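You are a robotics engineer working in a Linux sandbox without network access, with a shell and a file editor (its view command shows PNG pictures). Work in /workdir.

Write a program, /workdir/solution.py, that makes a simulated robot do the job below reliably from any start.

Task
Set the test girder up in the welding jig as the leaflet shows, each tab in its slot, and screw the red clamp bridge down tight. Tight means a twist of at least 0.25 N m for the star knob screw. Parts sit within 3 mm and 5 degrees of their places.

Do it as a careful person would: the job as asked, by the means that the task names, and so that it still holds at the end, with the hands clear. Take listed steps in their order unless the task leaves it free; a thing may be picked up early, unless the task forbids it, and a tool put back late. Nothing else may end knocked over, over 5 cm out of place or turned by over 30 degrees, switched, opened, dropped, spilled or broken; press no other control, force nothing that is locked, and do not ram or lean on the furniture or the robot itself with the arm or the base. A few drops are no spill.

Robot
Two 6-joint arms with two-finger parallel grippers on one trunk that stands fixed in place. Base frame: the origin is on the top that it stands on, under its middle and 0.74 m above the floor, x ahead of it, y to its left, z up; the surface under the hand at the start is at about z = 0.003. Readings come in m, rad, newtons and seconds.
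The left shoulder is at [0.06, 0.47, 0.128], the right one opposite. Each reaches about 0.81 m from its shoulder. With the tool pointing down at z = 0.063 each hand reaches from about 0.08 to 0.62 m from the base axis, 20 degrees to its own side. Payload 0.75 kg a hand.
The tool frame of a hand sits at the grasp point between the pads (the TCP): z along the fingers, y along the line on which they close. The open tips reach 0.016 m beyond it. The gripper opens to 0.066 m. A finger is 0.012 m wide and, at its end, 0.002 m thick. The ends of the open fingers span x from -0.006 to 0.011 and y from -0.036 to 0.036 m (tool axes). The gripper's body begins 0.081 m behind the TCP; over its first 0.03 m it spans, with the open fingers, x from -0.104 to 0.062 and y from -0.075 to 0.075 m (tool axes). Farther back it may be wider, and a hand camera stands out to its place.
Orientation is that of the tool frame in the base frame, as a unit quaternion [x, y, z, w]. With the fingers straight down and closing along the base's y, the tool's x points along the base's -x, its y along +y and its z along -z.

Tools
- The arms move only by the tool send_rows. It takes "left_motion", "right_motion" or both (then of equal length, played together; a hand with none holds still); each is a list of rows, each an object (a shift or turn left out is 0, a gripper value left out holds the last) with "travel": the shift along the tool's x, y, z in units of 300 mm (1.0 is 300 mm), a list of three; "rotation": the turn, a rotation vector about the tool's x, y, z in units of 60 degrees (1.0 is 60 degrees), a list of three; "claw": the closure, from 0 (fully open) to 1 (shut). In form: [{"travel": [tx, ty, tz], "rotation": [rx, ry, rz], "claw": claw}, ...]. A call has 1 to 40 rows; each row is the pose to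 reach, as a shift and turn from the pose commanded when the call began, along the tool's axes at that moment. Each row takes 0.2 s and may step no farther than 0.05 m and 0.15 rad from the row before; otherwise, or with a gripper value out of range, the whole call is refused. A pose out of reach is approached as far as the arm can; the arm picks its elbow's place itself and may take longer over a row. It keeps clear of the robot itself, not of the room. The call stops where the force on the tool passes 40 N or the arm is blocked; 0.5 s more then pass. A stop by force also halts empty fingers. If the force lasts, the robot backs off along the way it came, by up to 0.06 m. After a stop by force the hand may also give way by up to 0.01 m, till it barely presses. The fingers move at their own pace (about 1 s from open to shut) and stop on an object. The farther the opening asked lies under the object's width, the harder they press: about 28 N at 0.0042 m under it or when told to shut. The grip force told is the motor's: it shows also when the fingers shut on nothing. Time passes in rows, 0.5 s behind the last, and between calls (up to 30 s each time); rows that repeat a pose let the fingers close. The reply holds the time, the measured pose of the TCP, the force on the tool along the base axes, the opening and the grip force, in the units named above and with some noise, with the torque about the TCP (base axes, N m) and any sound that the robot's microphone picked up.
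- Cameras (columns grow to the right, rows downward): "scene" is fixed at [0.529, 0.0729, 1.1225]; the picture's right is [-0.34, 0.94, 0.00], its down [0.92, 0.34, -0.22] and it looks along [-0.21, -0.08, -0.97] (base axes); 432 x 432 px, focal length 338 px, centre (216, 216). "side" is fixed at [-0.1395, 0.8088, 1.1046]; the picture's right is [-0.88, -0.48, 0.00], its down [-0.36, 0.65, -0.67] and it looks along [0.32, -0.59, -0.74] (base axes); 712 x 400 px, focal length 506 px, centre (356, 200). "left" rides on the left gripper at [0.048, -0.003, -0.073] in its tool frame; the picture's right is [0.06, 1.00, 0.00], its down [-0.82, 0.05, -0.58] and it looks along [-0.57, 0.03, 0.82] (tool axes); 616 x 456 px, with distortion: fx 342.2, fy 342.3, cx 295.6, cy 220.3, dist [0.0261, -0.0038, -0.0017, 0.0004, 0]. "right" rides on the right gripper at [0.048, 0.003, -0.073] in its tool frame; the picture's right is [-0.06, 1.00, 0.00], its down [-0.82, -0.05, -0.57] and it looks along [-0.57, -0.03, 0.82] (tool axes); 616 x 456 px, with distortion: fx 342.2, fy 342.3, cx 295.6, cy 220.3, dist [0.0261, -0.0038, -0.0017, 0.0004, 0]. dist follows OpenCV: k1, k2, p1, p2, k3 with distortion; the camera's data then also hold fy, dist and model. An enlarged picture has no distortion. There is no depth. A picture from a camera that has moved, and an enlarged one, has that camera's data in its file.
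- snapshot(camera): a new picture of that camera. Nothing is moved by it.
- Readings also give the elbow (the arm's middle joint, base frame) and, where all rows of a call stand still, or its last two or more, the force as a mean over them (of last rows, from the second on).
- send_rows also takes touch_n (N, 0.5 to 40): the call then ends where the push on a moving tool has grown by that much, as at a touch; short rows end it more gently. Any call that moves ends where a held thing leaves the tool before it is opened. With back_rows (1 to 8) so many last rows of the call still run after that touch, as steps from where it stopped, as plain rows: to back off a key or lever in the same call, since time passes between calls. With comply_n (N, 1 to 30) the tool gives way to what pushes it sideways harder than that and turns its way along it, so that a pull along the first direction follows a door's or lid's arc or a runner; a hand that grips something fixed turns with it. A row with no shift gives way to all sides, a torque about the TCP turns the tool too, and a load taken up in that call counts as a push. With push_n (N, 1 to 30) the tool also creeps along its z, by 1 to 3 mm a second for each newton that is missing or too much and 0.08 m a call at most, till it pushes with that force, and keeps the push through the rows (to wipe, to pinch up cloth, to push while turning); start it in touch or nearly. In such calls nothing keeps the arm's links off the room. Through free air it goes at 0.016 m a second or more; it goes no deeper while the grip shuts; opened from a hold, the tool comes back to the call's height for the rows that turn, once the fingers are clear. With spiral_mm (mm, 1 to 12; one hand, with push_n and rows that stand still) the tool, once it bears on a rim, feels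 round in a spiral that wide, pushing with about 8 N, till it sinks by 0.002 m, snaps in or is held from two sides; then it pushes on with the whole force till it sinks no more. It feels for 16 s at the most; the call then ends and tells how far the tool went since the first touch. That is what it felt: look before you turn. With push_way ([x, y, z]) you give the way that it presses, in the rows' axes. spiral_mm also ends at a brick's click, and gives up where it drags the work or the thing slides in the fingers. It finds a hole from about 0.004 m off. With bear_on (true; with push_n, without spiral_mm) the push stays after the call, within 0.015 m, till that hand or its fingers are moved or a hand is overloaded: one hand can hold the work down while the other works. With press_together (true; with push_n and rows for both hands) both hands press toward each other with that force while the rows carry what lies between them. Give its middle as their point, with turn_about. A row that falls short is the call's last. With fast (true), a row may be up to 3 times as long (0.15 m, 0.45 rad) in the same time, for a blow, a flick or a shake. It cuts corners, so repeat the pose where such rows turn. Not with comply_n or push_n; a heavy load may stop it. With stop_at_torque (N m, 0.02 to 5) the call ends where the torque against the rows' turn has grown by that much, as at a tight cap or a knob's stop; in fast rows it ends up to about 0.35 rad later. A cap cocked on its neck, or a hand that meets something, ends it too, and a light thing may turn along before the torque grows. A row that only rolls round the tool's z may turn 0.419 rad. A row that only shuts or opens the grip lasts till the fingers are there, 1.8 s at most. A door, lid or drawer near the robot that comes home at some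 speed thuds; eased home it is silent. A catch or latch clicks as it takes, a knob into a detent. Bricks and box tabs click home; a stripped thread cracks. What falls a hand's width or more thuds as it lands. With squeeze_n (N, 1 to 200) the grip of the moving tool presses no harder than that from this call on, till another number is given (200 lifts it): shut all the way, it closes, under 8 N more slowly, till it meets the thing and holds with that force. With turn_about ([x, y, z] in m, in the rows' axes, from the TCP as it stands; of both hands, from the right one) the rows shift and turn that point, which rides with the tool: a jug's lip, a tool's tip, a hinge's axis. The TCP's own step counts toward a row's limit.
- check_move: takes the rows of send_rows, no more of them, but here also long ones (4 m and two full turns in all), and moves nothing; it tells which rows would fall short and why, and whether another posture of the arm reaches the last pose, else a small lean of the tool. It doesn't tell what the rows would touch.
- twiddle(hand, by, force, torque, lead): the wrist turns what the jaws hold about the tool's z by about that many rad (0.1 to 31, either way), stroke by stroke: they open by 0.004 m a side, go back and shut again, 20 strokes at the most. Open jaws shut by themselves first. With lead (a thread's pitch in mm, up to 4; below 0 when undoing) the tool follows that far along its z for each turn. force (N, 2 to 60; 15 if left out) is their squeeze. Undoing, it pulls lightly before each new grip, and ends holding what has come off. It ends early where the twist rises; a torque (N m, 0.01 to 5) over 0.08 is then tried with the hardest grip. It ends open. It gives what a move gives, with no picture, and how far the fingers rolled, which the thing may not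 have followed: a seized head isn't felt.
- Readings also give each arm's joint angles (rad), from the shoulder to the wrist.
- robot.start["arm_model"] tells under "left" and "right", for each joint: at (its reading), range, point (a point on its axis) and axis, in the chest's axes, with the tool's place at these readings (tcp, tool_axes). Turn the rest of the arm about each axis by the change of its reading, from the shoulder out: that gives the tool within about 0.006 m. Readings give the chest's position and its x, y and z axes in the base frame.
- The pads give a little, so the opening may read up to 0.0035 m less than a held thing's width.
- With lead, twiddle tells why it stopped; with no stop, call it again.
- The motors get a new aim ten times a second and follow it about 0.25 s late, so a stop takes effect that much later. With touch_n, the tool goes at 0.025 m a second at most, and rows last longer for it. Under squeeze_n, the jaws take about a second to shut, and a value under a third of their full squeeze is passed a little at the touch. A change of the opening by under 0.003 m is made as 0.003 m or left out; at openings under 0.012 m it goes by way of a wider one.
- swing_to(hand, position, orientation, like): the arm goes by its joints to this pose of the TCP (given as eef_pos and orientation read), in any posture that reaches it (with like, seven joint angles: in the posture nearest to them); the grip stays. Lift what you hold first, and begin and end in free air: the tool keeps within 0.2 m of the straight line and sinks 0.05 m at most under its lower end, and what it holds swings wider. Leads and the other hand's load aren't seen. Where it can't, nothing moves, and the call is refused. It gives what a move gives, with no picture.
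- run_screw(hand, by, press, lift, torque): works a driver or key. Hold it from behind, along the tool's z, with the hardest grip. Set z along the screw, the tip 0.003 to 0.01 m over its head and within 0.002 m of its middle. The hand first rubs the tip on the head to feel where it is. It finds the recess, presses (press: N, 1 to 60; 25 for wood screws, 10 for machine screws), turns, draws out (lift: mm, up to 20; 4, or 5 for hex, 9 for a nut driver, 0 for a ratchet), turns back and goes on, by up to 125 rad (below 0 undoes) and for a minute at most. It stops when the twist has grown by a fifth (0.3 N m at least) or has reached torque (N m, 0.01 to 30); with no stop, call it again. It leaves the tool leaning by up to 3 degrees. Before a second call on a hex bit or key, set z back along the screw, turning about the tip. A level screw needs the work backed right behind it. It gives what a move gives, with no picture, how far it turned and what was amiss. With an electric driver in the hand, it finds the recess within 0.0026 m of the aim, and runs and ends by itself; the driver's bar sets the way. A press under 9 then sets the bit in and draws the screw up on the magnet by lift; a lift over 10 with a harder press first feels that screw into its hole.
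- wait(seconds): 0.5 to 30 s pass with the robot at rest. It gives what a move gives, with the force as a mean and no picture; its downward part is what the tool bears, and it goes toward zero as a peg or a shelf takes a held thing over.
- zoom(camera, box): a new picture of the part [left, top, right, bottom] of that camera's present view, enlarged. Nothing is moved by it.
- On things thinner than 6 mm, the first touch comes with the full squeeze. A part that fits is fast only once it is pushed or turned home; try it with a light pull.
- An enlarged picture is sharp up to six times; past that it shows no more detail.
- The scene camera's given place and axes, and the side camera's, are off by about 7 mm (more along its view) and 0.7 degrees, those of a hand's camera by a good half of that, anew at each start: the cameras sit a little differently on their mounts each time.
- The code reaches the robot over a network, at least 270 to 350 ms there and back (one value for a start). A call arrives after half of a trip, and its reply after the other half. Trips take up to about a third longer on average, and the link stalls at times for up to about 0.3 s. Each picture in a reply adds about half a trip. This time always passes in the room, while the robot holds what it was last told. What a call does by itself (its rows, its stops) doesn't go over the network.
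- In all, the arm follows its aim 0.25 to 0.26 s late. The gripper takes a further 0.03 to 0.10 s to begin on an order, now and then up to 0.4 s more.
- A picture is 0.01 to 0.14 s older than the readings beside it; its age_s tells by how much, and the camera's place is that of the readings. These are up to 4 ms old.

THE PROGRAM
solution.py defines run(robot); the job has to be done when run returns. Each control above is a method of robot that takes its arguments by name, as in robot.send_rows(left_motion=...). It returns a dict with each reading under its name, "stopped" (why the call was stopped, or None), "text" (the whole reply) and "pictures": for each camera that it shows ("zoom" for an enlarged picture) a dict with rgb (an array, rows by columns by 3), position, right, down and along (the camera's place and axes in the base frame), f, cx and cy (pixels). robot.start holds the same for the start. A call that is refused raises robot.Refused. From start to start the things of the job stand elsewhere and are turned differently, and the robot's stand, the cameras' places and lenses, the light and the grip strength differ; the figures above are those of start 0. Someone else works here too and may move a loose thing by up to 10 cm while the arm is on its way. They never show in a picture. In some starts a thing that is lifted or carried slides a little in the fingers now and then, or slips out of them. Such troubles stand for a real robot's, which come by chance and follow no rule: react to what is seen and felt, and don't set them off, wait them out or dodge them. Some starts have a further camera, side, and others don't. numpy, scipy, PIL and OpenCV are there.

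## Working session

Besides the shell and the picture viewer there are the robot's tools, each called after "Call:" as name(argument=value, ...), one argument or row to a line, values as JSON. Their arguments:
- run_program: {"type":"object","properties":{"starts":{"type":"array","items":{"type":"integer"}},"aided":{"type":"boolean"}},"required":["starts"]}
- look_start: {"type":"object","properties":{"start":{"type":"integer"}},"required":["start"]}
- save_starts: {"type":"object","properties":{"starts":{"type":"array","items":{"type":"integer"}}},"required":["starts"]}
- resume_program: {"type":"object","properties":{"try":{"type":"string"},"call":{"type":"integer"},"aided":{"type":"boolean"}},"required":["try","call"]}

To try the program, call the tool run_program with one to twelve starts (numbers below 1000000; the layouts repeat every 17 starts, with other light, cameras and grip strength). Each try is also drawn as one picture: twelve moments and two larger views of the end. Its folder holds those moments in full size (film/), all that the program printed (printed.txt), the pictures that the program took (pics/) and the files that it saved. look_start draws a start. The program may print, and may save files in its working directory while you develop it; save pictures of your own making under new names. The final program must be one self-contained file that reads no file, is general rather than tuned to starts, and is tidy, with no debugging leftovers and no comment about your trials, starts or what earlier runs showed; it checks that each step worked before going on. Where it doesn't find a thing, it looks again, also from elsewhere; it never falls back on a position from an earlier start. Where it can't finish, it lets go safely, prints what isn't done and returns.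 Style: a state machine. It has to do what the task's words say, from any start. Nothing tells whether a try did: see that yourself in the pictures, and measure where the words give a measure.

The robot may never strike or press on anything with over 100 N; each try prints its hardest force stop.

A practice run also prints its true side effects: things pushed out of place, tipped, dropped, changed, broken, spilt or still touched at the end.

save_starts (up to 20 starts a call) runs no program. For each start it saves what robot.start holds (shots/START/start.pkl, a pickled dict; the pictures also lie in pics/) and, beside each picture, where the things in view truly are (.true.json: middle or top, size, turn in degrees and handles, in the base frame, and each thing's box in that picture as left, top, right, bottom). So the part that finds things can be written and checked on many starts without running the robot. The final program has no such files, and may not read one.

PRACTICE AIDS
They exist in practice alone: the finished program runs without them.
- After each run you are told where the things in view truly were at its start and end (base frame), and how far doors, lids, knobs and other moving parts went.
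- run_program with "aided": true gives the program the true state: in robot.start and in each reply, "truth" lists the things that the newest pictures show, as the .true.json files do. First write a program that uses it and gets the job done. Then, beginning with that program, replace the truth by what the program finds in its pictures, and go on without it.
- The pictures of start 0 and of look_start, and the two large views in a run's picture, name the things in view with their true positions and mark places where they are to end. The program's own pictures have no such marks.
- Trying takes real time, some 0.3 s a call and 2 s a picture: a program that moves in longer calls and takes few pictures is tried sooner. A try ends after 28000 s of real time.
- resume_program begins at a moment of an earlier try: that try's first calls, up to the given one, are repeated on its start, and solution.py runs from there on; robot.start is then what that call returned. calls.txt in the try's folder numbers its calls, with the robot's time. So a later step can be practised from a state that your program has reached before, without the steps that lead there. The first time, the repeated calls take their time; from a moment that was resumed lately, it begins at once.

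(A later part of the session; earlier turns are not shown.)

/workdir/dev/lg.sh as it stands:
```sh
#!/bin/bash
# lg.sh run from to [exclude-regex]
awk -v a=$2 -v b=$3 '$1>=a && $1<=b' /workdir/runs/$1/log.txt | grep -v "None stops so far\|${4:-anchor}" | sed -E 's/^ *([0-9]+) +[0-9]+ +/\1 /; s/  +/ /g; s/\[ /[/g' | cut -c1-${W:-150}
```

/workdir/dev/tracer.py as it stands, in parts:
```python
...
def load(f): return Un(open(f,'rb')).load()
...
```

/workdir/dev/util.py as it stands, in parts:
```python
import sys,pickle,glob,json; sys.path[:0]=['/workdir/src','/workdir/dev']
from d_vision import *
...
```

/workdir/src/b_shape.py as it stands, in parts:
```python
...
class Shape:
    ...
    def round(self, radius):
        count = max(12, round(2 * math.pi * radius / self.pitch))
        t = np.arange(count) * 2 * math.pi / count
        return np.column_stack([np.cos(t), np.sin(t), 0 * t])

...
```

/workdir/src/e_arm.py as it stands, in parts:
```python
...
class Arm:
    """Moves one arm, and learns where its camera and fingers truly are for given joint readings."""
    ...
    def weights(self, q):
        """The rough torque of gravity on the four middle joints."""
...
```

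```bash
cd /workdir; W=190 dev/lg.sh 017_start58 742 801 "zzzz"
```

```text
742 anchor left jig OK s0.75 a461 st0.8 [-0. -0.2 0.3] [0.1 -0. -0. ]°
742 track r+l clamp bridge True g1 m304/316 s0.73 a277 st1.8 [-0. 0.3 -0.2] [0.1 0.7 -179.9]° at [268.5 59.8 108.6] 
742 VERIFY clamp bridge seated [0.4 0.5 0. ] [0. 0. -0.1]°
742 == choose 
742 == inspect right star knob screw [169. -227. 18.] -> jig [50. 0. 96.] lean 35/50 cost 1.5
743 follow right 2 miss [-0.8 0.9 3.7] [1. -0.4 0.1]° at [157. -200. 161.] w41.4 F [4. 10. -1.]
744 claw right 66.0 -> 65.5 moved [-0.1 -1.1 0.1] [-0.1 0.2 -0.1]°
745 anchor right block OK s0.86 a93 st1.0 [0.5 0.2 0.1] [0. 0. 0.1]°
745 track r star knob screw True g0 m13 s0.65 a21 st1.5 [-0.3 -0.2 -3.2] [-2.7 0.6 0.3]° at [223.9 -318.1 22.3] 
745 find star knob screw 1.3s 0.56[169. -227. 14.] t82
745 track r star knob screw True g0 m26 s0.57 a42 st0.0 [0. -0. -0.1] [0. -0. 0.]° at [169.2 -227.4 14. ] 
745 == grasp right star knob screw [169. -227. 14.] -> jig [50. 0. 96.] lean 32/50 cost 1.9
746 follow right 1 miss [1.1 1.5 5.4] [0.8 -0.5 -0.2]° at [191. -211. 67.] w65.5 F [2. 2. 5.]
747 claw right 56.0 -> 55.5 moved [-0. -0.1 -0.1] [0.3 0.3 0. ]°
748 anchor right block FAIL s0.00 a0 st0.0 [0. 0. 0.] [0. 0. 0.]°
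748 track r star knob screw False g0 m-16 s0.28 a24 st2.0 at [169.2 -227.4 14. ] 
748 !! TROUBLE the star knob screw is no longer where it was
748 == recover 
749 call wait {'seconds': 1} None 
749 == choose 
749 == inspect right star knob screw [169. -227. 14.] -> jig [50. 0. 96.] lean 22/59 cost 2.0
750 follow right 1 miss [-0.1 0.7 -2.2] [-0. 0.5 -0. ]° at [176. -215. 152.] w55.5 F [-1. -1. -6.]
751 claw right 66.0 -> 65.5 moved [0.1 0.3 0.4] [0. 0. 0.]°
752 anchor right block OK s0.78 a63 st0.6 [0.3 -0.1 0. ] [-0. -0. -0.]°
752 track r star knob screw True g0 m21 s0.75 a24 st2.2 [-2.9 0.3 -1.7] [-1.4 -0.3 -2.2]° at [220.2 -317.5 21.1] 
752 find star knob screw 1.1s 0.66[168. -228. 15.] t83
752 track r star knob screw True g0 m41 s0.66 a51 st0.0 [-0. -0. -0.1] [-0. 0. 0.]° at [168.4 -227.6 14.6] 
752 == grasp right star knob screw [168. -228. 15.] -> jig [50. 0. 96.] lean 23/59 cost 2.0
753 follow right 1 miss [3.5 2.6 0.7] [0.1 -0. 0.3]° at [192. -210. 63.] w65.5 F [6. 10. -2.]
754 claw right 56.0 -> 55.5 moved [-0.3 -0.5 0.2] [-0.4 -0.4 -0. ]°
755 anchor right block OK s0.82 a62 st1.7 [0.2 -0.3 0.9] [0. 0.1 0. ]°
755 track r star knob screw True g0 m39 s0.60 a51 st1.3 [-0.2 0.2 1.6] [0.9 -1.2 -0.4]° at [168.3 -227.5 16.7] 
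756 follow right 3 miss [-2. -2.2 -1.7] [-0. -0.3 0.1]° at [178. -221. 40.] w55.5 F [-1. -1. 2.]
757 follow right 3 miss [0.4 -0.8 0.6] [-0.1 -0.3 0.1]° at [180. -220. 43.] w55.5 F [1. 1. 5.]
761 advance right 4 short -0.0 miss [-0.6 -0.8 0.4] [-0.2 0.1 -0. ]° w55.5 F [2. 2. 4.]
762 claw right 0.0 -> 38.5 moved [-0.3 -0.1 -0.9] [0.1 -0. -0.3]°
763 follow right 1 miss [-0.6 0.7 2.1] [0.2 0.1 0.1]° at [172. -224. 45.] w38.5 F [-1. -1. -8.]
763 == carry 
764 anchor right block OK s0.81 a20 st0.5 [-0.1 0.1 0.6] [-0. 0.1 0.1]°
764 track r star knob screw True g0 m25/19/24/24 s0.50 a45 st1.7 [0.4 0.3 1.2] [-0.3 0.3 0.5]° at [167.9 -226.1 40.5] 
764 HOLD [-0.2 0.3 -1.4] [0.3 0.4 -0.4]°
765 follow right 3 miss [4.3 -0.7 -3.1] [-0.1 0.2 -0.5]° at [326. 55. 252.] w38.5 F [-15. -16. -6.]
766 follow left 1 miss [-4. 0.9 -3. ] [0.4 0.9 -0. ]° at [337. 214. 185.] w65.9 F [-9. 5. -2.]
767 anchor right block FAIL s0.00 a0 st0.0 [0. 0. 0.] [0. 0. 0.]°
768 anchor left jig OK s0.70 a374 st0.7 [0.2 0.2 0.1] [0.1 -0. 0. ]°
768 track r+l clamp bridge True g0 m130 s0.73 a115 st0.2 [-0. 0. 0.] [0. 0. -0.]° at [268.5 59.6 108.5] 
768 track r+l star knob screw True g0 m23/23/21/21 s0.41 a75 st3.8 [2.3 -1.8 -0.4] [-0.3 0.1 -0. ]° at [324.5 56.2 246.4] 
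768 GAUGE toes [5.9 -3.8 100.4] turn [-0.5 0.1 -0.5] hold [1.4 -0. -2. ] [-0.1 0.2 0.2]°
768 == line_up 
769 follow right 3 miss [-1. 0.3 -6.3] [-0.8 1. 0.2]° at [319. 58. 236.] w38.5 F [17. 18. 6.]
770 follow right 3 miss [0.3 1.3 -7.7] [-0.9 0.7 -0.1]° at [320. 59. 235.] w38.5 F [16. 16. 3.]
771 follow right 3 miss [-0.4 -0.1 -4.1] [-0.4 0.2 0.4]° at [320. 58. 239.] w38.5 F [18. 19. 5.]
772 anchor right jig FAIL s0.00 a0 st0.0 [0. 0. 0.] [0. 0. 0.]°
773 anchor left jig OK s0.69 a378 st0.4 [-0.2 0.2 0. ] [-0. -0. 0.]°
773 track r+l clamp bridge True g0 m142 s0.76 a122 st0.4 [-0. -0.1 -0. ] [0. 0. -0.1]° at [268.5 59.5 108.5] 
773 track r+l star knob screw True g0 m28/24/22/21 s0.41 a75 st1.6 [0.9 -0.3 -0.2] [0.1 0.2 -0. ]° at [318.2 58.4 233. ] 
773 GAUGE toes [-1. -1.3 87. ] turn [-0.4 0.4 0.5] hold [0.1 0.3 -0.4] [-0. -0.1 0.1]°
774 follow right 3 miss [-0.2 0.7 -1.8] [-0.1 -0. -0.1]° at [320. 59. 241.] w38.5 F [18. 20. 4.]
775 anchor right jig FAIL s0.00 a0 st0.0 [0. 0. 0.] [0. 0. 0.]°
776 anchor left jig OK s0.69 a378 st0.2 [0.1 0. 0.1] [0. -0. -0.]°
776 track r+l clamp bridge True g0 m137 s0.74 a120 st0.1 [0. 0.1 0. ] [0. 0. -0.]° at [268.5 59.5 108.5] 
776 track r+l star knob screw True g0 m20/17/14/14 s0.39 a73 st2.1 [0.7 0.2 -1.2] [0.5 0.3 0. ]° at [318.6 59.5 234.2] 
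776 GAUGE toes [-0.2 1.4 88.2] turn [0.4 0.2 -0.1] hold [1. -0.2 0.4] [0. -0.5 -0.2]°
777 follow right 3 miss [0.1 -0.7 -0.3] [-0.3 0.4 0.2]° at [320. 58. 243.] w38.5 F [18. 20. 4.]
778 follow right 3 miss [0.4 -0.4 0.2] [0. -0.2 -0.4]° at [320. 58. 244.] w38.5 F [10. 10. -0.]
779 follow right 3 miss [0.1 0.2 -0.3] [0.3 -0.1 0.1]° at [320. 58. 243.] w38.5 F [18. 19. 4.]
780 anchor right jig FAIL s0.00 a0 st0.0 [0. 0. 0.] [0. 0. 0.]°
781 anchor left jig OK s0.70 a385 st0.5 [0.2 -0.2 -0.1] [-0. 0. -0.]°
781 track r+l clamp bridge True g0 m140 s0.75 a121 st0.1 [-0. -0. -0.] [0. 0. -0.]° at [268.4 59.5 108.5] 
781 track r+l star knob screw True g0 m23/18/17/16 s0.39 a73 st1.1 [0.5 0.1 -0.2] [0. 0.1 0. ]° at [318.2 59.2 237.1] 
781 GAUGE toes [-0.1 0.9 91.1] turn [0.3 -0.1 0.2] hold [-0.4 0.3 0. ] [-0.1 -0.1 -0. ]°
781 == insert 
783 advance right 2 short 66.7 miss [0.2 -0.3 66.7] [0.3 -0.3 -0. ]° w38.5 F [14. 15. 3.]
784 anchor right jig FAIL s0.00 a0 st0.0 [0. 0. 0.] [0. 0. 0.]°
785 anchor left jig OK s0.70 a393 st0.2 [-0.1 0. 0. ] [0. -0. -0.]°
785 track r+l clamp bridge True g0 m139 s0.75 a120 st0.4 [0. 0.1 0. ] [0. 0. 0.]° at [268.5 59.5 108.5] 
785 track r+l star knob screw True g0 m20/16/13/12 s0.39 a71 st1.7 [0.8 0.2 -0.5] [0.3 0. 0. ]° at [318.7 58.5 229.4] 
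785 GAUGE toes [1. 0.7 83.4] turn [0.6 -0.4 -0.1] hold [0.3 -0. 0.1] [0.1 -0.2 -0.2]°
786 follow right 1 miss [-0.3 -1.1 9.3] [0.6 -0.8 -0.1]° at [320. 57. 270.] w38.5 F [-14. -16. -7.]
787 follow right 1 miss [0.7 0.7 -3.9] [0. 0.2 -0.1]° at [321. 59. 257.] w38.5 F [-14. -14. -8.]
788 follow right 1 miss [0.4 0.3 -3.1] [-0.1 0.3 -0. ]° at [321. 58. 258.] w38.5 F [-11. -11. -8.]
789 anchor right block FAIL s0.00 a0 st0.0 [0. 0. 0.] [0. 0. 0.]°
790 anchor left jig OK s0.69 a353 st0.3 [-0.1 0. -0. ] [-0. -0. 0.]°
790 track r+l clamp bridge True g0 m101 s0.71 a91 st0.3 [0.1 0.1 -0. ] [0. -0. 0.]° at [268.6 59.6 108.5] 
790 track r+l star knob screw False g0 m14/9/7/6 s0.38 a64 st1.7 at [318.5 58.3 251.4] 
790 !! TROUBLE the star knob screw is not where it should be in the fingers
790 == recover 
791 call wait {'seconds': 1} None 
791 == put_back 
792 follow right 2 miss [2.4 -1.4 2.2] [0.5 -0.2 0.1]° at [443. -269. 197.] w38.5 F [13. 2. -1.]
793 follow left 1 miss [1.9 -2.8 -9.4] [0.6 0.5 0.5]° at [480. -66. 244.] w65.9 F [-20. 15. -3.]
794 anchor right block FAIL s0.00 a0 st0.0 [0. 0. 0.] [0. 0. 0.]°
795 anchor left block OK s0.71 a191 st4.5 [0. -0.2 -0.3] [0.3 -0. 0.6]°
795 track r+l star knob screw False g1 m-10/-6/-49/-10 s0.33 a63 st1.5 at [439.6 -269. 190.9] 
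795 !! TROUBLE the star knob screw is not where it should be in the fingers
795 == recover 
796 call wait {'seconds': 1} None 
796 == put_back 
797 anchor right block FAIL s0.00 a0 st0.0 [0. 0. 0.] [0. 0. 0.]°
798 anchor left block OK s0.71 a192 st0.5 [-0.2 0.1 -0. ] [0. 0. 0.]°
798 track r+l star knob screw False g0 m-8/-6/-49/-11 s0.32 a61 st3.2 at [439.3 -269.2 191.3] 
798 !! TROUBLE the star knob screw is not where it should be in the fingers
798 == recover 
799 call wait {'seconds': 1} None 
799 == put_back 
800 anchor right block FAIL s0.00 a0 st0.0 [0. 0. 0.] [0. 0. 0.]°
801 anchor left block OK s0.70 a191 st0.1 [-0.1 0. 0. ] [0. -0. 0.]°
801 track r+l star knob screw False g0 m-5/-4/-49/-8 s0.33 a63 st3.3 at [439.1 -269.5 192. ] 
801 !! TROUBLE the star knob screw is not where it should be in the fingers
801 == recover 
801 STOP
```

```bash
cd /workdir; python dev/show.py 017_start58 4 440 748 748:raw 755 764 784 784:raw 785 785:raw 789:full 790 795 795:raw
```

```text
(no output)
```

View /tmp/s.png

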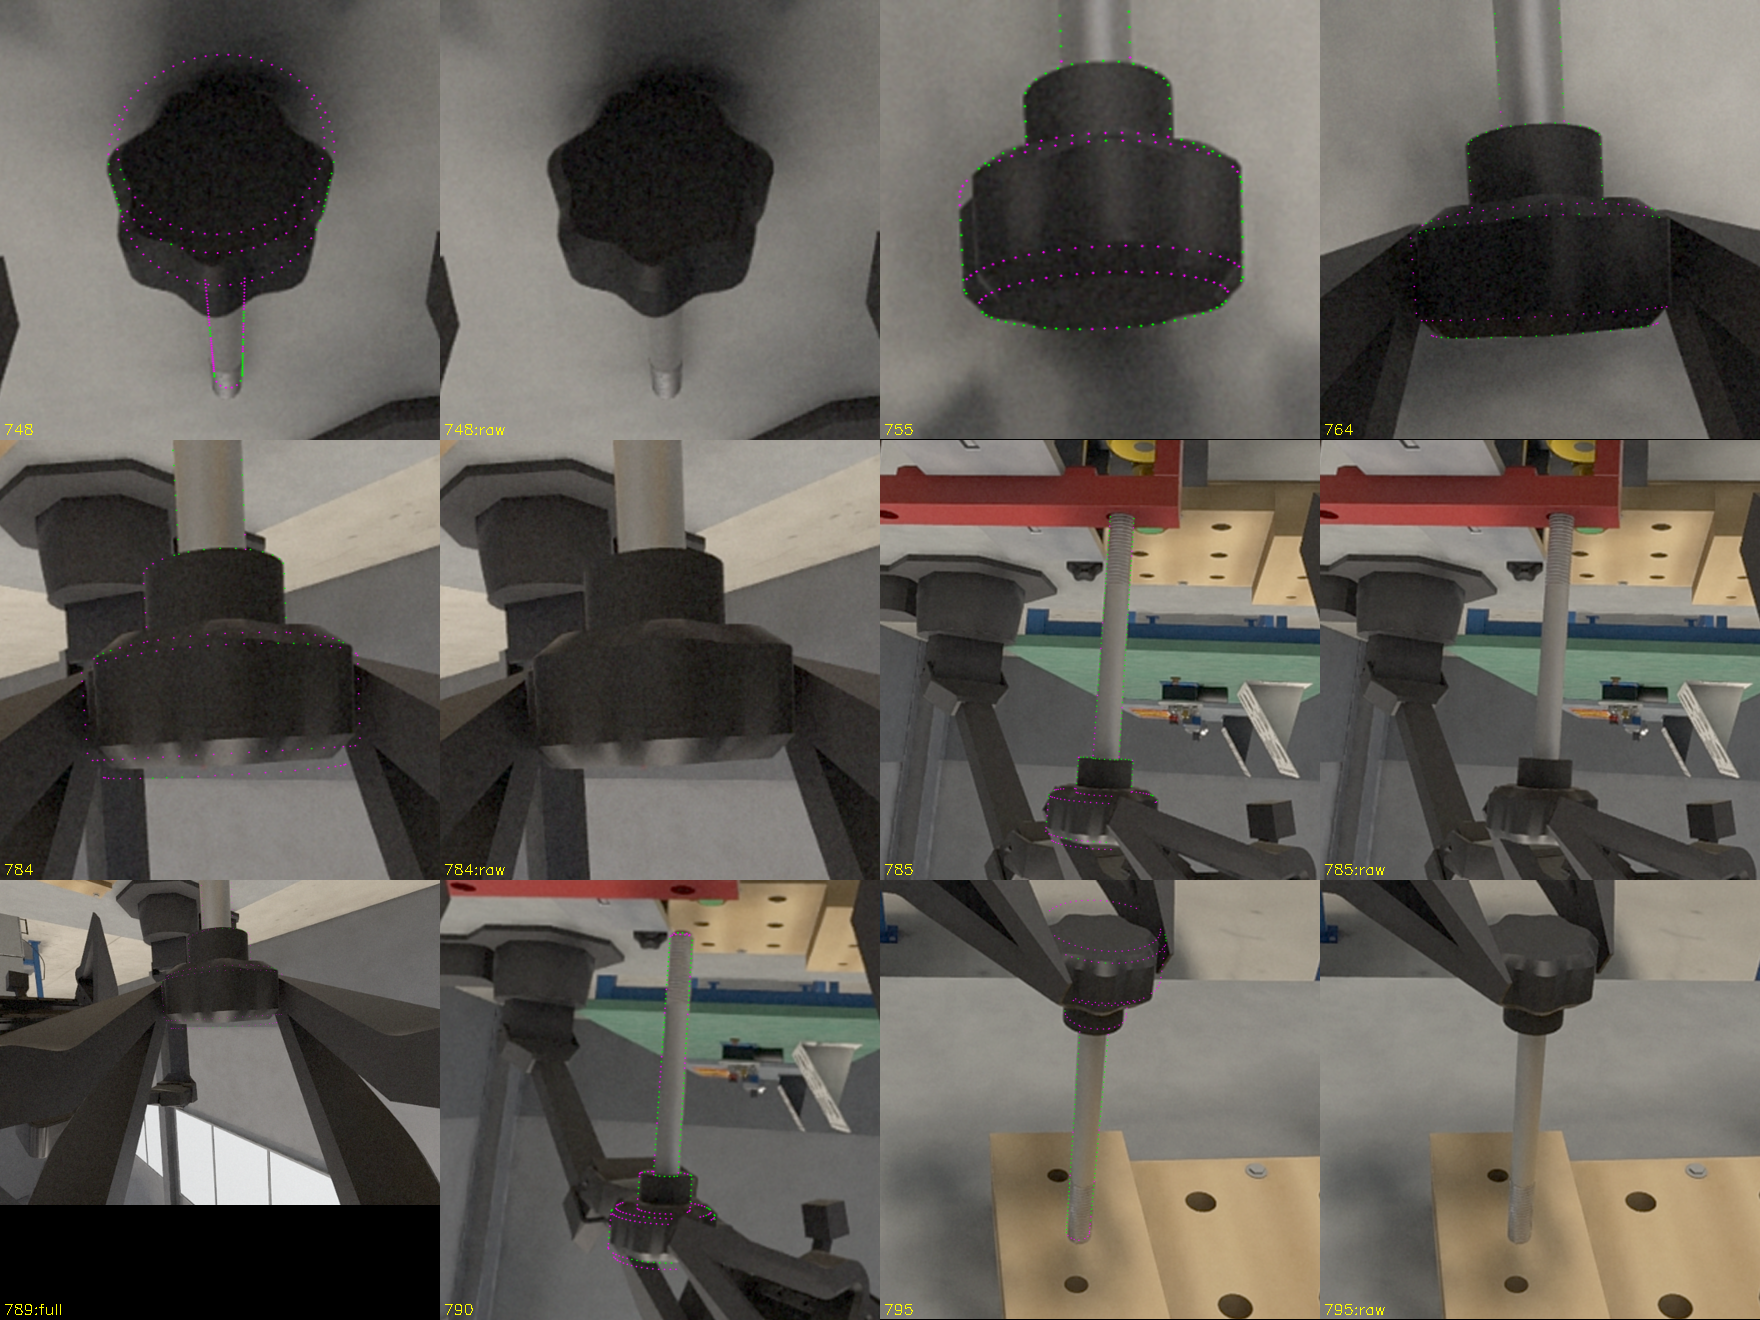

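```bash
cd /workdir; for s in 53 56 64; do echo "--- $s"; grep -n "TROUBLE\|force" runs/017_start$s/log.txt | grep -v "None stops so far" | sed -E 's/  +/ /g' | cut -c1-170 | head -14; done; cat runs/017_start58/printed.txt | tail -3
```

```text
--- 53
436: 317 906 call send_rows {'push_n': 7, 'push_way': [0.65, 0.0, 0.76], 'spiral_mm': 2.5} stopped in row 3 (right hand): the force on the tool passed its limit at 40 N (
643: 415 1149 !! TROUBLE the web is no longer where it was
663: 422 1162 !! TROUBLE the web is no longer where it was
--- 56
354: 263 764 !! TROUBLE a pose is out of the right arm's reach
359: 266 771 call send_rows {} stopped in row 4 (right hand): the force on the tool passed its limit at 40 N (the readings are from after the stop); the commanded pose is
360: 266 771 !! TROUBLE the right arm stopped: stopped in row 4 (right hand): the force on the tool passed its limit at 40 N (the readings are from after the stop); the c
529: 349 979 !! TROUBLE the fingers do not get down to the brass stud
755: 455 1256 !! TROUBLE the web is no longer where it was
785: 468 1278 !! TROUBLE the fingers did not close on the web
--- 64
176: 139 395 !! TROUBLE the right arm stopped: stopped in row 5 (right hand): the held thing left the tool; the commanded pose is now the measured one
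321: 231 612 !! TROUBLE the right arm stopped: stopped in row 5 (right hand): the held thing left the tool; the commanded pose is now the measured one
454: 317 830 !! TROUBLE a pose is out of the right arm's reach
639: 441 1126 !! TROUBLE the left arm stopped: stopped in row 15 (left hand): the held thing left the tool; the commanded pose is now the measured one
735: 500 1277 !! TROUBLE the web is no longer where it was
Trouble: the star knob screw is not where it should be in the fingers
Trouble: the star knob screw is not where it should be in the fingers
calls 801 real 2164 s cpu 129 s seated 17
```

```bash
cd /workdir; W=175 dev/lg.sh 017_start53 290 330 "zzz"; echo; W=175 dev/lg.sh 017_start56 246 270 "zzz"
```

```text
290 anchor left jig OK s0.80 a281 st0.9 [0.1 -0.1 -0.5] [-0. 0. 0.]°
290 track r+l stop disc True g0 m84/80/78/78 s0.55 a107 st1.6 [0.6 -0.6 -0.7] [-0.8 -0.3 0. ]° at [292.1 165.7 65.6] ERR [-0.4 -0.2 -0.4] tilt 2/2
290 GAUGE toes [3.7 -3.7 28.6] turn [-1.8 -0.2 -0.1] hold [-0.2 -0.4 0.3] [0.2 0.8 -0.1]°
290 == line_up 
291 follow right 3 miss [-0.9 1.1 -4.7] [-0.4 0.7 -0.3]° at [289. 165. 69.] w41.6 F [4. 7. 4.]
292 follow right 3 miss [-2.6 1.2 -4.3] [-0.1 0.5 -0.1]° at [287. 165. 69.] w41.6 F [-0. -0. 1.]
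293 follow right 3 miss [-0.7 -1. -4.6] [-0.4 0.2 0.2]° at [289. 163. 69.] w41.6 F [1. 2. 1.]
294 anchor right jig OK s0.80 a149 st0.3 [-0.1 0.1 0.2] [-0.1 0. -0. ]°
295 anchor left jig OK s0.78 a256 st0.6 [0.1 -0.3 0.1] [0. -0. -0.]°
295 track r+l stop disc True g0 m95/93/90/90 s0.58 a113 st1.7 [0.4 -1.2 -0.5] [0. -0. 0.]° at [286.4 166.6 57.1] ERR [-0.1 -0.1 0.1] tilt 1/1
295 GAUGE toes [-2.2 -2.2 20.1] turn [-0.6 0.2 0.4] hold [0.6 1.4 -0.1] [-0.1 0.1 -0.1]°
296 follow right 3 miss [0.1 -1.2 -1.3] [-0.4 -0. 0.2]° at [291. 164. 73.] w41.6 F [-5. -10. -1.]
297 follow right 3 miss [0.9 -0.6 -1.3] [-0.1 -0.1 -0.1]° at [292. 164. 73.] w41.6 F [3. 6. 0.]
298 follow right 3 miss [-0.9 0.5 4.3] [-0. -0.3 0.2]° at [290. 166. 78.] w41.6 F [3. 8. 2.]
299 anchor right jig OK s0.81 a143 st0.2 [-0.1 -0.1 0. ] [0.1 -0. 0. ]°
300 anchor left jig OK s0.78 a289 st0.5 [-0.1 0.3 -0.1] [-0. -0. 0.]°
300 track r+l stop disc True g0 m71/67/65/64 s0.53 a104 st3.8 [1.7 -0.1 -0.3] [0.1 -0.1 0. ]° at [287.8 169.3 65.8] ERR [0.4 0.7 -0.2] tilt 0/0
300 GAUGE toes [-0.5 0.7 28.8] turn [0. -0.4 0.3] hold [0.3 -0.4 0.5] [-0.1 0. -0.1]°
301 follow right 3 miss [0.3 -0.1 0.2] [0.1 -0. 0.1]° at [291. 165. 75.] w41.6 F [4. 8. 2.]
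302 anchor right jig OK s0.71 a128 st0.2 [-0.1 -0. -0.1] [0.1 -0. 0. ]°
303 anchor left jig OK s0.77 a264 st0.1 [0. 0. 0.1] [-0. -0. -0.]°
303 track r+l stop disc True g0 m77/74/71/69 s0.53 a106 st2.9 [1.3 -0.4 0.3] [-0. -0. -0.]° at [288.6 168.5 62.2] ERR [0.1 -0.1 0.2] tilt 0/0
303 GAUGE toes [0.2 -0.1 25.2] turn [0. -0.1 0.2] hold [0.1 0. -0.1] [-0. 0.2 -0.1]°
303 == insert 
305 advance right 2 short 18.3 miss [0.4 0.3 18.3] [0.3 -0.2 0. ]° w41.6 F [2. 4. 2.]
306 anchor right jig OK s0.82 a147 st0.2 [0.2 -0.1 -0.1] [-0. -0. -0.]°
307 anchor left jig OK s0.77 a248 st0.3 [-0.1 -0.1 -0.1] [0. -0. -0.]°
307 track r+l stop disc True g0 m77/72/71/69 s0.55 a103 st2.8 [1.2 -0.2 0.2] [0.3 0.1 0. ]° at [288.9 168.9 55.3] ERR [0.5 0.3 0.3] tilt 0/1
307 GAUGE toes [0.6 0.5 18.3] turn [0.5 -0.2 0.2] hold [-0.1 0.2 -0.1] [-0.1 -0.2 -0.1]°
308 follow right 1 miss [0.5 0.8 -0.4] [0. 0. -0.2]° at [292. 166. 74.] w41.6 F [-2. -4. -9.]
309 anchor right jig OK s0.70 a120 st0.2 [-0.2 0.1 -0.1] [0. 0. 0.]°
310 anchor left jig OK s0.78 a262 st0.1 [0. -0. -0.] [-0. 0. 0.]°
310 track r+l stop disc True g0 m82/78/76/75 s0.55 a108 st3.2 [1.4 -0.5 0.3] [-0.1 0.3 0. ]° at [289.3 169.9 62.3] ERR [-0.2 -0.7 -0.7] tilt 1/0
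310 GAUGE toes [0.7 1.4 25.3] turn [0.4 0.1 0. ] hold [-0.4 -0. -0.6] [-0.3 0.1 0.1]°
310 == line_up 
311 follow right 3 miss [-0.4 0.2 -1.8] [0.2 -0. 0. ]° at [290. 165. 72.] w41.6 F [4. 8. 2.]
312 anchor right jig OK s0.75 a137 st1.8 [0.6 0.6 0.5] [-0.6 0.2 0.2]°
313 anchor left jig OK s0.78 a259 st0.1 [0. 0.1 0. ] [0. -0. -0.]°
313 track r+l stop disc True g0 m98/94/91/90 s0.60 a116 st3.2 [1.5 -0.6 -0.4] [0.1 -0.2 0. ]° at [288.2 168.7 59.5] ERR [-0.2 0.1 -0.5] tilt 0/1
313 GAUGE toes [-0.2 -0.1 22.5] turn [-0.5 -0. 0.3] hold [0.5 -0. 0.1] [0.1 0.2 -0.1]°
313 == insert 
316 advance right 3 short 8.0 miss [0.3 0.5 8. ] [0.1 -0. -0.2]° w41.6 F [2. 4. 3.]
317 call send_rows {'push_n': 7, 'push_way': [0.65, 0.0, 0.76], 'spiral_mm': 2.5} stopped in row 3 (right hand): the force on the tool passed its limit at 40 N (the readings a
318 anchor right jig OK s0.74 a96 st1.9 [-0.5 -0.5 -0.3] [0.6 -0.3 -0.3]°
319 anchor left jig OK s0.77 a203 st0.5 [0.2 -0. 0.3] [0. 0. 0.]°
319 track r+l stop disc True g0 m88/84/83/81 s0.63 a102 st3.6 [1.5 -1. 0.4] [-1.1 0.1 -0. ]° at [288.8 169. 37.3] ERR [0.4 0.4 0.3] tilt 0/0
319 GAUGE toes [0.4 0.4 0.3] turn [-0.1 -0.2 -0.9] hold [0.2 -0.1 -0.8] [-0.3 1.1 0.2]°
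319 == release 
321 claw right 60.8 -> 61.1 moved [9. 1.8 7.3] [1.4 -0.7 -0.7]°
322 follow right 2 miss [11. 5. 25.2] [2.9 -1.9 -0.8]° at [316. 143. 116.] w60.7 F [10. 20. -1.]
323 follow right 1 miss [2.7 -1.9 6.8] [0.7 -0.4 -0.5]° at [308. 136. 98.] w60.7 F [4. 7. 4.]
323 == verify 
324 anchor right jig OK s0.74 a134 st0.8 [0.3 -0. -0.1] [-0.1 0.1 0. ]°
325 anchor left jig OK s0.81 a329 st0.1 [0. 0. -0.1] [-0. -0. -0.]°
325 track r+l stop disc True g1 m140/150 s0.72 a135 st0.7 [-0. -0.1 -0.2] [0.2 0.1 -104.1]° at [288.8 168.9 37.1] ERR [0.3 0.3 0.1] tilt 0/0
325 VERIFY stop disc seated [0.3 0.3 0. ] [0. 0. 0.]°
325 == choose 
325 == inspect right brass stud [460. -206. 80.] -> jig [50. -125. 0.] lean 0/0 cost 0.2
326 follow right 1 miss [0.9 1.8 7.1] [1.5 -0.8 -0.2]° at [396. -233. 198.] w60.7 F [10. 8. 2.]
327 claw right 66.0 -> 65.7 moved [-0. -2. -0.4] [-0.2 0.1 -0.6]°
328 anchor right block OK s0.63 a132 st2.0 [0.4 -0. -1. ] [0.1 0.1 -0. ]°
328 find brass stud 0.2s 0.58[461. -206. 78.] t0
328 track r brass stud True g0 m14 s0.52 a31 st0.0 [0.1 0. -0.1] [0. 0. 0.]° at [461.2 -206. 77.9] ERR [1. 0.4 -2.1] tilt 0/1
328 == grasp right brass stud [461. -206. 78.] -> jig [50. -125. 0.] lean 0/0 cost 0.2
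329 follow right 1 miss [-0.3 -1.1 4.4] [0.5 0.1 -0.3]° at [465. -205. 139.] w65.7 F [-13. -9. -4.]
330 claw right 41.8 -> 41.6 moved [0.2 0.1 -0.1] [0. 0. 0.]°

246 follow right 3 miss [-2.4 -1.9 -4.9] [-0.9 0.7 0.3]° at [116. -268. 53.] w61.1 F [1. -3. 7.]
247 follow right 3 miss [-1.2 -1. -1.4] [-0.2 0.4 0. ]° at [117. -267. 57.] w61.1 F [1. -4. 7.]
250 advance right 3 short -0.4 miss [-0.4 0.2 -0.4] [-0.1 -0. 0.3]° w61.1 F [1. -4. 6.]
251 claw right 0.0 -> 41.4 moved [0. 0.5 -0.3] [0.2 -0.2 -0.4]°
252 follow right 1 miss [-0.8 -3.4 -1.6] [0. -0.2 -0.4]° at [117. -259. 58.] w41.4 F [1. 4. -11.]
252 == carry 
253 anchor right jig OK s0.73 a22 st0.2 [0. 0.1 -0.2] [0. 0.1 0. ]°
253 track r stop disc True g0 m70/65/63/62 s0.68 a72 st0.7 [0. 0.2 -0.4] [0.3 0.1 0. ]° at [117.4 -254.4 45.2] ERR [-0.1 0. 0.2] tilt 0/0
253 HOLD [-0.6 -0.5 0.7] [-0.2 -0.2 -0. ]°
254 follow left 1 miss [1.4 2.4 -9.4] [-1.7 0.4 -0.2]° at [211. 748. 243.] w65.9 F [-4. -7. -7.]
255 follow right 2 miss [0.6 -1.5 -14.3] [-1.5 0.5 0.2]° at [284. 184. 81.] w41.4 F [-10. -23. -5.]
256 follow left 2 miss [-1.5 -2.8 -1.2] [0.5 -0.5 -0.1]° at [429. 232. 142.] w65.9 F [-16. 6. -4.]
257 anchor right jig OK s0.88 a119 st0.5 [-0.2 -0.3 -0.1] [0.1 -0.1 -0.1]°
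258 anchor left jig OK s0.79 a295 st1.4 [-0.5 0.1 -0.7] [-0. 0. 0.1]°
258 track r+l stop disc True g0 m89/85/83/81 s0.57 a108 st1.5 [-0.5 -0.8 -0. ] [-0.1 -0. 0. ]° at [284. 188.3 67.5] ERR [0.2 -0.1 0.6] tilt 1/1
258 GAUGE toes [0.1 -2.5 30.6] turn [-1.3 0.4 0.1] hold [-0.4 0.4 0.2] [0. -0.1 -0. ]°
258 == line_up 
259 follow right 3 miss [-0.6 0.3 -17.6] [-1. 0.5 -0.4]° at [283. 186. 58.] w41.4 F [13. 30. -1.]
260 follow right 3 miss [-0.7 -0.8 -8.9] [-0.9 0.1 -0.2]° at [283. 184. 66.] w41.4 F [13. 29. -2.]
261 follow right 3 miss [0.9 -1. -2.3] [-0.6 0.3 0.1]° at [284. 184. 73.] w41.4 F [7. 17. -2.]
262 anchor right jig OK s0.81 a103 st0.4 [-0.2 -0.2 -0. ] [0.1 -0. 0.1]°
263 anchor left jig OK s0.78 a269 st0.5 [-0.1 -0.2 0.1] [-0. 0. 0.]°
263 track r+l stop disc True g0 m103/102/98/100 s0.61 a117 st2.9 [-0.2 -0.7 -0.1] [3.1 0. -0. ]° at [284.7 188.2 59.7] ERR [-0.1 -0.5 -0.3] tilt 3/3
263 GAUGE toes [0.8 -0.7 22.7] turn [2.7 0.3 0.2] hold [0.4 -0.4 -0. ] [-0.1 -3.2 -0. ]°
263 == insert 
263 !! TROUBLE a pose is out of the right arm's reach
263 == recover 
264 call wait {'seconds': 1} None 
264 == put_back 
265 follow right 1 miss [-0.2 0.2 6.1] [0.6 -0.4 -0.2]° at [284. 184. 100.] w41.4 F [-9. -21. -6.]
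266 call send_rows {} stopped in row 4 (right hand): the force on the tool passed its limit at 40 N (the readings are from after the stop); the commanded pose is now the measu
266 !! TROUBLE the right arm stopped: stopped in row 4 (right hand): the force on the tool passed its limit at 40 N (the readings are from after the stop); the commanded pose 
266 == recover 
267 == put_back 
268 follow right 3 miss [-3.9 0.4 -0.7] [1.9 -0.1 0.5]° at [372. -186. 91.] w41.4 F [8. 8. -4.]
269 follow left 1 miss [0.2 0.1 1.4] [0.5 -0. 0.6]° at [415. -38. 143.] w65.9 F [-2. 4. 1.]
270 anchor right block OK s0.69 a70 st1.8 [0.8 -1.7 0.2] [0.3 0.2 0.4]°
```

```bash
cd /workdir; W=175 dev/lg.sh 017_start56 336 352 "zzz"; echo;  W=175 dev/lg.sh 017_start64 300 320 "zzz"; echo; W=175 dev/lg.sh 017_start56 452 470 zzz
```

```text
336 follow right 1 miss [2.5 2.3 3.4] [0.3 -0.3 0.1]° at [463. -180. 139.] w65.9 F [-12. -8. -4.]
337 claw right 41.8 -> 42.2 moved [0.8 0. -0.3] [-0.2 -0.1 -0.3]°
338 anchor right block OK s0.68 a45 st0.5 [-0.1 0.2 -0.2] [0. 0. -0.]°
338 track r brass stud True g0 m49 s0.61 a61 st0.9 [0.7 0.2 0.5] [0.5 -1.2 0. ]° at [456.7 -184.2 80.2] ERR [0.4 0.3 0.2] tilt 0/1
339 follow right 3 miss [1.8 3.2 -3.5] [0.2 -0.4 0.2]° at [461. -179. 108.] w42.2 F [6. 4. 2.]
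340 follow right 3 miss [-0.5 1.6 1.4] [0.3 -0.5 -0.2]° at [459. -181. 112.] w42.2 F [0. 1. 2.]
347 advance right 7 short 7.2 miss [0.5 0.7 7.2] [0.4 -0.6 0. ]° w42.2 F [1. 1. 4.]
349 advance right 2 short 4.6 miss [1.2 1. 4.6] [0.4 -0.6 0. ]° w42.2 F [1. 1. 4.]
349 !! TROUBLE the fingers do not get down to the brass stud
349 == recover 
351 claw right 42.2 -> 42.2 moved [-0.1 -0.1 -0.3] [0. 0. 0.]°
352 follow right 2 miss [-0.6 -2.1 -2.5] [-0.6 0.7 -0.1]° at [459. -184. 137.] w42.2 F [-0. -0. -6.]
352 == choose 
352 == inspect right brass stud [457. -184. 80.] -> jig [50. -125. 0.] lean 11/10 cost 0.2

300 follow right 3 miss [-1. 1.6 0.8] [0.1 0.1 0.2]° at [140. -152. 59.] w61.0 F [2. 1. 6.]
304 advance right 4 short 0.2 miss [-0.6 1.5 1. ] [0.2 0. 0.1]° w61.0 F [1. 1. 5.]
305 claw right 0.0 -> 41.6 moved [-0.1 0.5 -0.3] [0.2 -0.1 0. ]°
306 follow right 1 miss [-1.4 0.1 -3.9] [-0.3 0.5 0.5]° at [131. -146. 57.] w41.6 F [-0. -1. -9.]
306 == carry 
307 anchor right jig FAIL s0.00 a0 st0.0 [0. 0. 0.] [0. 0. 0.]°
307 track r stop disc True g0 m54/50/49/47 s0.61 a65 st1.3 [-0.7 0.3 -0. ] [-0.6 0.2 0. ]° at [127.7 -145. 43.3] ERR [0.3 -0.2 0.3] tilt 1/1
307 HOLD [-0.3 0.6 0.1] [-0.3 0.1 0.2]°
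308 follow left 1 miss [-2.3 2. -1.3] [-0.5 -0.1 0.7]° at [198. 728. 249.] w65.9 F [1. -0. -7.]
309 follow right 2 miss [0.4 1.1 1.8] [-0.2 0. -0.9]° at [283. 162. 98.] w41.6 F [-6. -18. -2.]
310 follow left 1 miss [-2.6 -4.2 0.6] [0.5 0. -0.8]° at [396. 258. 137.] w65.9 F [-12. 4. -3.]
311 anchor right jig OK s0.91 a120 st0.2 [-0.1 -0.3 0.2] [-0. -0. 0.]°
312 anchor left jig OK s0.77 a319 st0.6 [0. -0.1 -0.3] [-0. -0. 0.]°
312 track r+l stop disc True g0 m109/105/102/101 s0.60 a123 st1.6 [0.6 0.3 -0.1] [0.1 0.4 0. ]° at [283. 164.9 84.2] ERR [-0.2 0.2 0.2] tilt 0/0
312 GAUGE toes [0.7 1.3 47.2] turn [0.2 0.1 -0.9] hold [-0.6 -0.1 0.1] [-0.1 -0.4 0.1]°
312 == line_up 
313 follow right 3 miss [-0.9 0.1 -6.3] [0.2 0.3 0.2]° at [282. 160. 70.] w41.6 F [10. 26. 3.]
314 follow right 3 miss [1.2 -2.9 -3.7] [-0.6 -0.2 -0.3]° at [284. 157. 72.] w41.6 F [6. 19. 1.]
315 follow right 3 miss [0.4 0.2 4.4] [0.3 -0.5 0.3]° at [283. 160. 80.] w41.6 F [6. 16. 1.]
316 anchor right jig OK s0.78 a116 st0.6 [-0.3 0.1 -0.3] [0.2 -0. -0. ]°
317 anchor left jig OK s0.76 a272 st0.4 [-0.2 -0. 0.1] [0. -0. 0.]°
317 track r+l stop disc True g1 m90/93/92/91 s0.58 a117 st1.6 [0.5 0.5 -0.1] [5.2 0.5 0.1]° at [282.9 163. 65.9] ERR [-0.3 0.4 -0. ] tilt 6/6
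317 GAUGE toes [0.8 2.1 29.1] turn [5.7 -0.2 0.2] hold [0.7 -0.4 0.1] [-0.2 -5.3 0.3]°
317 !! TROUBLE a pose is out of the right arm's reach
317 == recover 
318 call wait {'seconds': 1} None 
318 == put_back 
319 follow right 1 miss [-1.3 -5.1 -8.2] [-1.4 0.7 -0.1]° at [282. 155. 91.] w41.6 F [-7. -17. -6.]
320 follow right 1 miss [0.6 0.9 12.8] [0.9 -0.3 -0.3]° at [284. 161. 112.] w41.6 F [-7. -19. -4.]

452 anchor right block FAIL s0.00 a0 st0.0 [0. 0. 0.] [0. 0. 0.]°
452 track r web False g0 m-65/-67 s0.01 a1 st0.2 at [509.3 -741.5 36. ] ERR [124. -1140.7 -4. ] tilt 0/2
452 find web 1.6s
452 find web 9.4s 0.61[590. -661. 40.] t6
452 track r web True g0 m19 s0.63 a30 st1.7 [-1.7 -0.8 0.8] [-3.8 7.1 0. ]° at [591.5 -659.7 40.4] ERR [205.8 -1058.6 0.4] tilt 0/14
452 cpu 11 s
452 == grasp right web [592. -660. 40.] -> jig [0. 0. 6.] lean 6/20 cost 0.5
453 follow right 2 miss [2.8 3.6 1.7] [0.4 -0.5 0.4]° at [595. -654. 116.] w65.9 F [-18. 7. -4.]
454 claw right 23.0 -> 23.3 moved [1.9 0.4 0.3] [-0. -0.5 0.1]°
455 anchor right block FAIL s0.00 a0 st0.0 [0. 0. 0.] [0. 0. 0.]°
455 track r web False g0 m-42 s0.18 a16 st4.6 at [591.5 -659.7 40.4] ERR [205.8 -1058.6 0.4] tilt 0/14
455 !! TROUBLE the web is no longer where it was
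455 == recover 
456 == choose 
456 == inspect right web [592. -660. 40.] -> jig [0. 0. 6.] lean 6/20 cost 0.5
457 follow right 2 miss [1.4 -0.1 -6.2] [0.3 0.7 0.5]° at [523. -694. 164.] w23.3 F [17. -10. 3.]
458 claw right 66.0 -> 65.5 moved [-0.4 -0.1 0.2] [0. -0.2 0. ]°
459 anchor right block FAIL s0.00 a0 st0.0 [0. 0. 0.] [0. 0. 0.]°
459 track r web False g1 m-19/-5 s0.35 a33 st2.3 at [591.5 -659.7 40.4] ERR [205.8 -1058.6 0.4] tilt 0/14
459 find web 1.7s 0.72[575. -653. 45.] t15
459 track r web True g0 m74 s0.72 a76 st0.5 [-2.1 -1.2 4.3] [0.2 0.4 0.3]° at [572.7 -654.3 49. ] ERR [187. -1053.2 9. ] tilt 0/16
459 == grasp right web [573. -654. 49.] -> jig [0. 0. 6.] lean 16/10 cost 0.4
460 follow right 1 miss [-3. 0.5 0.1] [0.3 0.1 -0.4]° at [568. -674. 120.] w65.5 F [-19. 11. -4.]
461 claw right 23.0 -> 22.9 moved [0.8 1.4 -0.1] [-0. 0.1 0. ]°
462 anchor right block FAIL s0.00 a0 st0.0 [0. 0. 0.] [0. 0. 0.]°
462 track r web True g0 m2 s0.39 a40 st2.4 [-2.3 -3.4 3.3] [-2.4 3.7 1. ]° at [572.5 -656.4 52.5] ERR [186.7 -1055.3 12.5] tilt 0/15
463 follow right 3 miss [-0. 0.7 -2.3] [-0.1 0.1 -0. ]° at [576. -667. 98.] w22.9 F [22. -12. 2.]
466 advance right 3 short 2.4 miss [1.7 0.1 2.6] [-0.2 -0.2 0.2]° w22.9 F [18. -10. 2.]
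467 advance right 1 short 2.5 miss [2.1 0.1 2.7] [-0.2 -0.4 0.2]° w22.9 F [16. -9. 2.]
468 claw right 0.0 -> 0.0 moved [-0.3 0.6 -2.3] [-0. 0.2 -0.1]°
468 !! TROUBLE the fingers did not close on the web
468 == recover 
470 claw right 23.0 -> 22.9 moved [-1. 0.8 -0.8] [0.1 0.1 0.3]°
```

```bash
cd /workdir; cat > dev/fric.py <<'E'
import sys,glob; sys.path[:0]=['/workdir/src']
from e_arm import *
import pickle
np.set_printoptions(precision=2,suppress=True,linewidth=200)
st=pickle.load(open(glob.glob('shots/*/start.pkl')[0],'rb'))
class R: start=st
A=Arm(R,'left')
for f in sorted(glob.glob('runs/01[67]_*/lead.txt')):
    L=[l.split() for l in open(f)]
    for hand in('left','right'):
        D=np.array([[float(v) for v in l[2:]] for l in L if l[0]==hand]); load=np.array([l[1]!='-' for l in L if l[0]==hand])
        if len(D)<40: continue
        q,lead,head,moved=D[:,:6],D[:,6:12]*1e3,D[:,12:18],D[:,18:]
        W=np.array([A.weights(x) for x in q])
        out=[]
        for j in range(6):
            m=moved[:,j]>0; s=2*head[m,j]-1; w=W[m,j-1] if 1<=j<=4 else W[m,0]
            X_=np.column_stack([1+0*s,s,w,s*np.abs(w)]); y=lead[m,j]; wt=np.ones(len(y))
            for _ in range(6):
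                c=np.linalg.lstsq(X_*wt[:,None],y*wt,rcond=None)[0]; r=y-X_@c; wt=1/np.sqrt(1+(r/3)**2)
            out.append('%s r%.1f/%.1f'%(np.round(c,1),np.median(np.abs(r)),np.percentile(np.abs(r),90)))
        print(f[5:16],hand[0],len(D),' | '.join(out[:3]+out[4:5]).replace('  ',' '))
print(W.min(0),W.max(0))
E
python dev/fric.py
```

```text
017_start53 l 44 [ 6.1 -4.8 -0.6 0.9] r2.5/10.7 | [ 5.4 8. -3.1 1.4] r3.0/7.8 | [ 58.2 -43.1 -16.1 14.1] r3.5/11.3 | [ -3.8  6.1 -0.2 -13.9] r2.5/8.2
017_start53 r 96 [ 6.2 -7.3 -1.6 0.9] r5.1/11.8 | [10.7 13.1 -4.1 0.7] r4.7/19.3 | [ 31.2 44.7 -12.1 -10.2] r8.1/20.9 | [-5.6 3.6 -8.9 7.3] r9.2/18.6
017_start56 l 45 [ -5.4 -16.  0.8  2.2] r1.3/11.0 | [ 9.7 5.1 -3.8 2.1] r5.0/15.1 | [-43.5 14.1 10.8 -2.2] r3.2/10.7 | [ 0.6  4.4 -10.1 -0.2] r4.1/11.2
017_start56 r 104 [ 4. -0.4 -0.3 0.2] r2.0/7.3 | [10.7 11.3 -3.3 1.2] r4.4/13.9 | [-11.7  4.6  2.2  0.8] r5.0/18.8 | [ 6.1  7.8 -28.3 -14.1] r7.1/17.6
017_start58 l 150 [-2.1 -2.5 0.5 0.6] r1.8/7.4 | [ 8.7 15.6 -3.6 0.4] r4.4/12.5 | [-19.6 13.6  4.9 -1.6] r3.5/10.2 | [-2.  3.4 0.1 5.8] r2.9/7.7
017_start58 r 123 [ 7.3 -3.3 -0.7 0.7] r2.2/9.6 | [15.1 13.7 -3.  0.6] r4.1/18.4 | [-16.3 12.7  4.  -1.5] r5.0/15.5 | [ -0.6  4.6 -12.9 -10.1] r4.0/9.1
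017_start64 l 52 [-23.5 -12.7  3.2  2. ] r2.4/9.7 | [15.7 13.7 -4.1 0.8] r5.9/18.1 | [-5.6 6.9 -0.2 0.5] r5.5/13.3 | [ -0.4  7.  -3.7 -11.4] r3.8/9.1
017_start64 r 112 [ 7.2 0.3 -0.7 0.2] r1.4/10.3 | [ 2.1 7.6 -1.2 1.7] r7.4/22.0 | [-25.6 23.2  6.3 -4.6] r5.2/19.7 | [ 1.1  6.1 -8.3 -11.6] r5.2/11.0
[ 0.79  2.9  -0.7  -0.43] [9.87 4.19 0.22 0.38]
```

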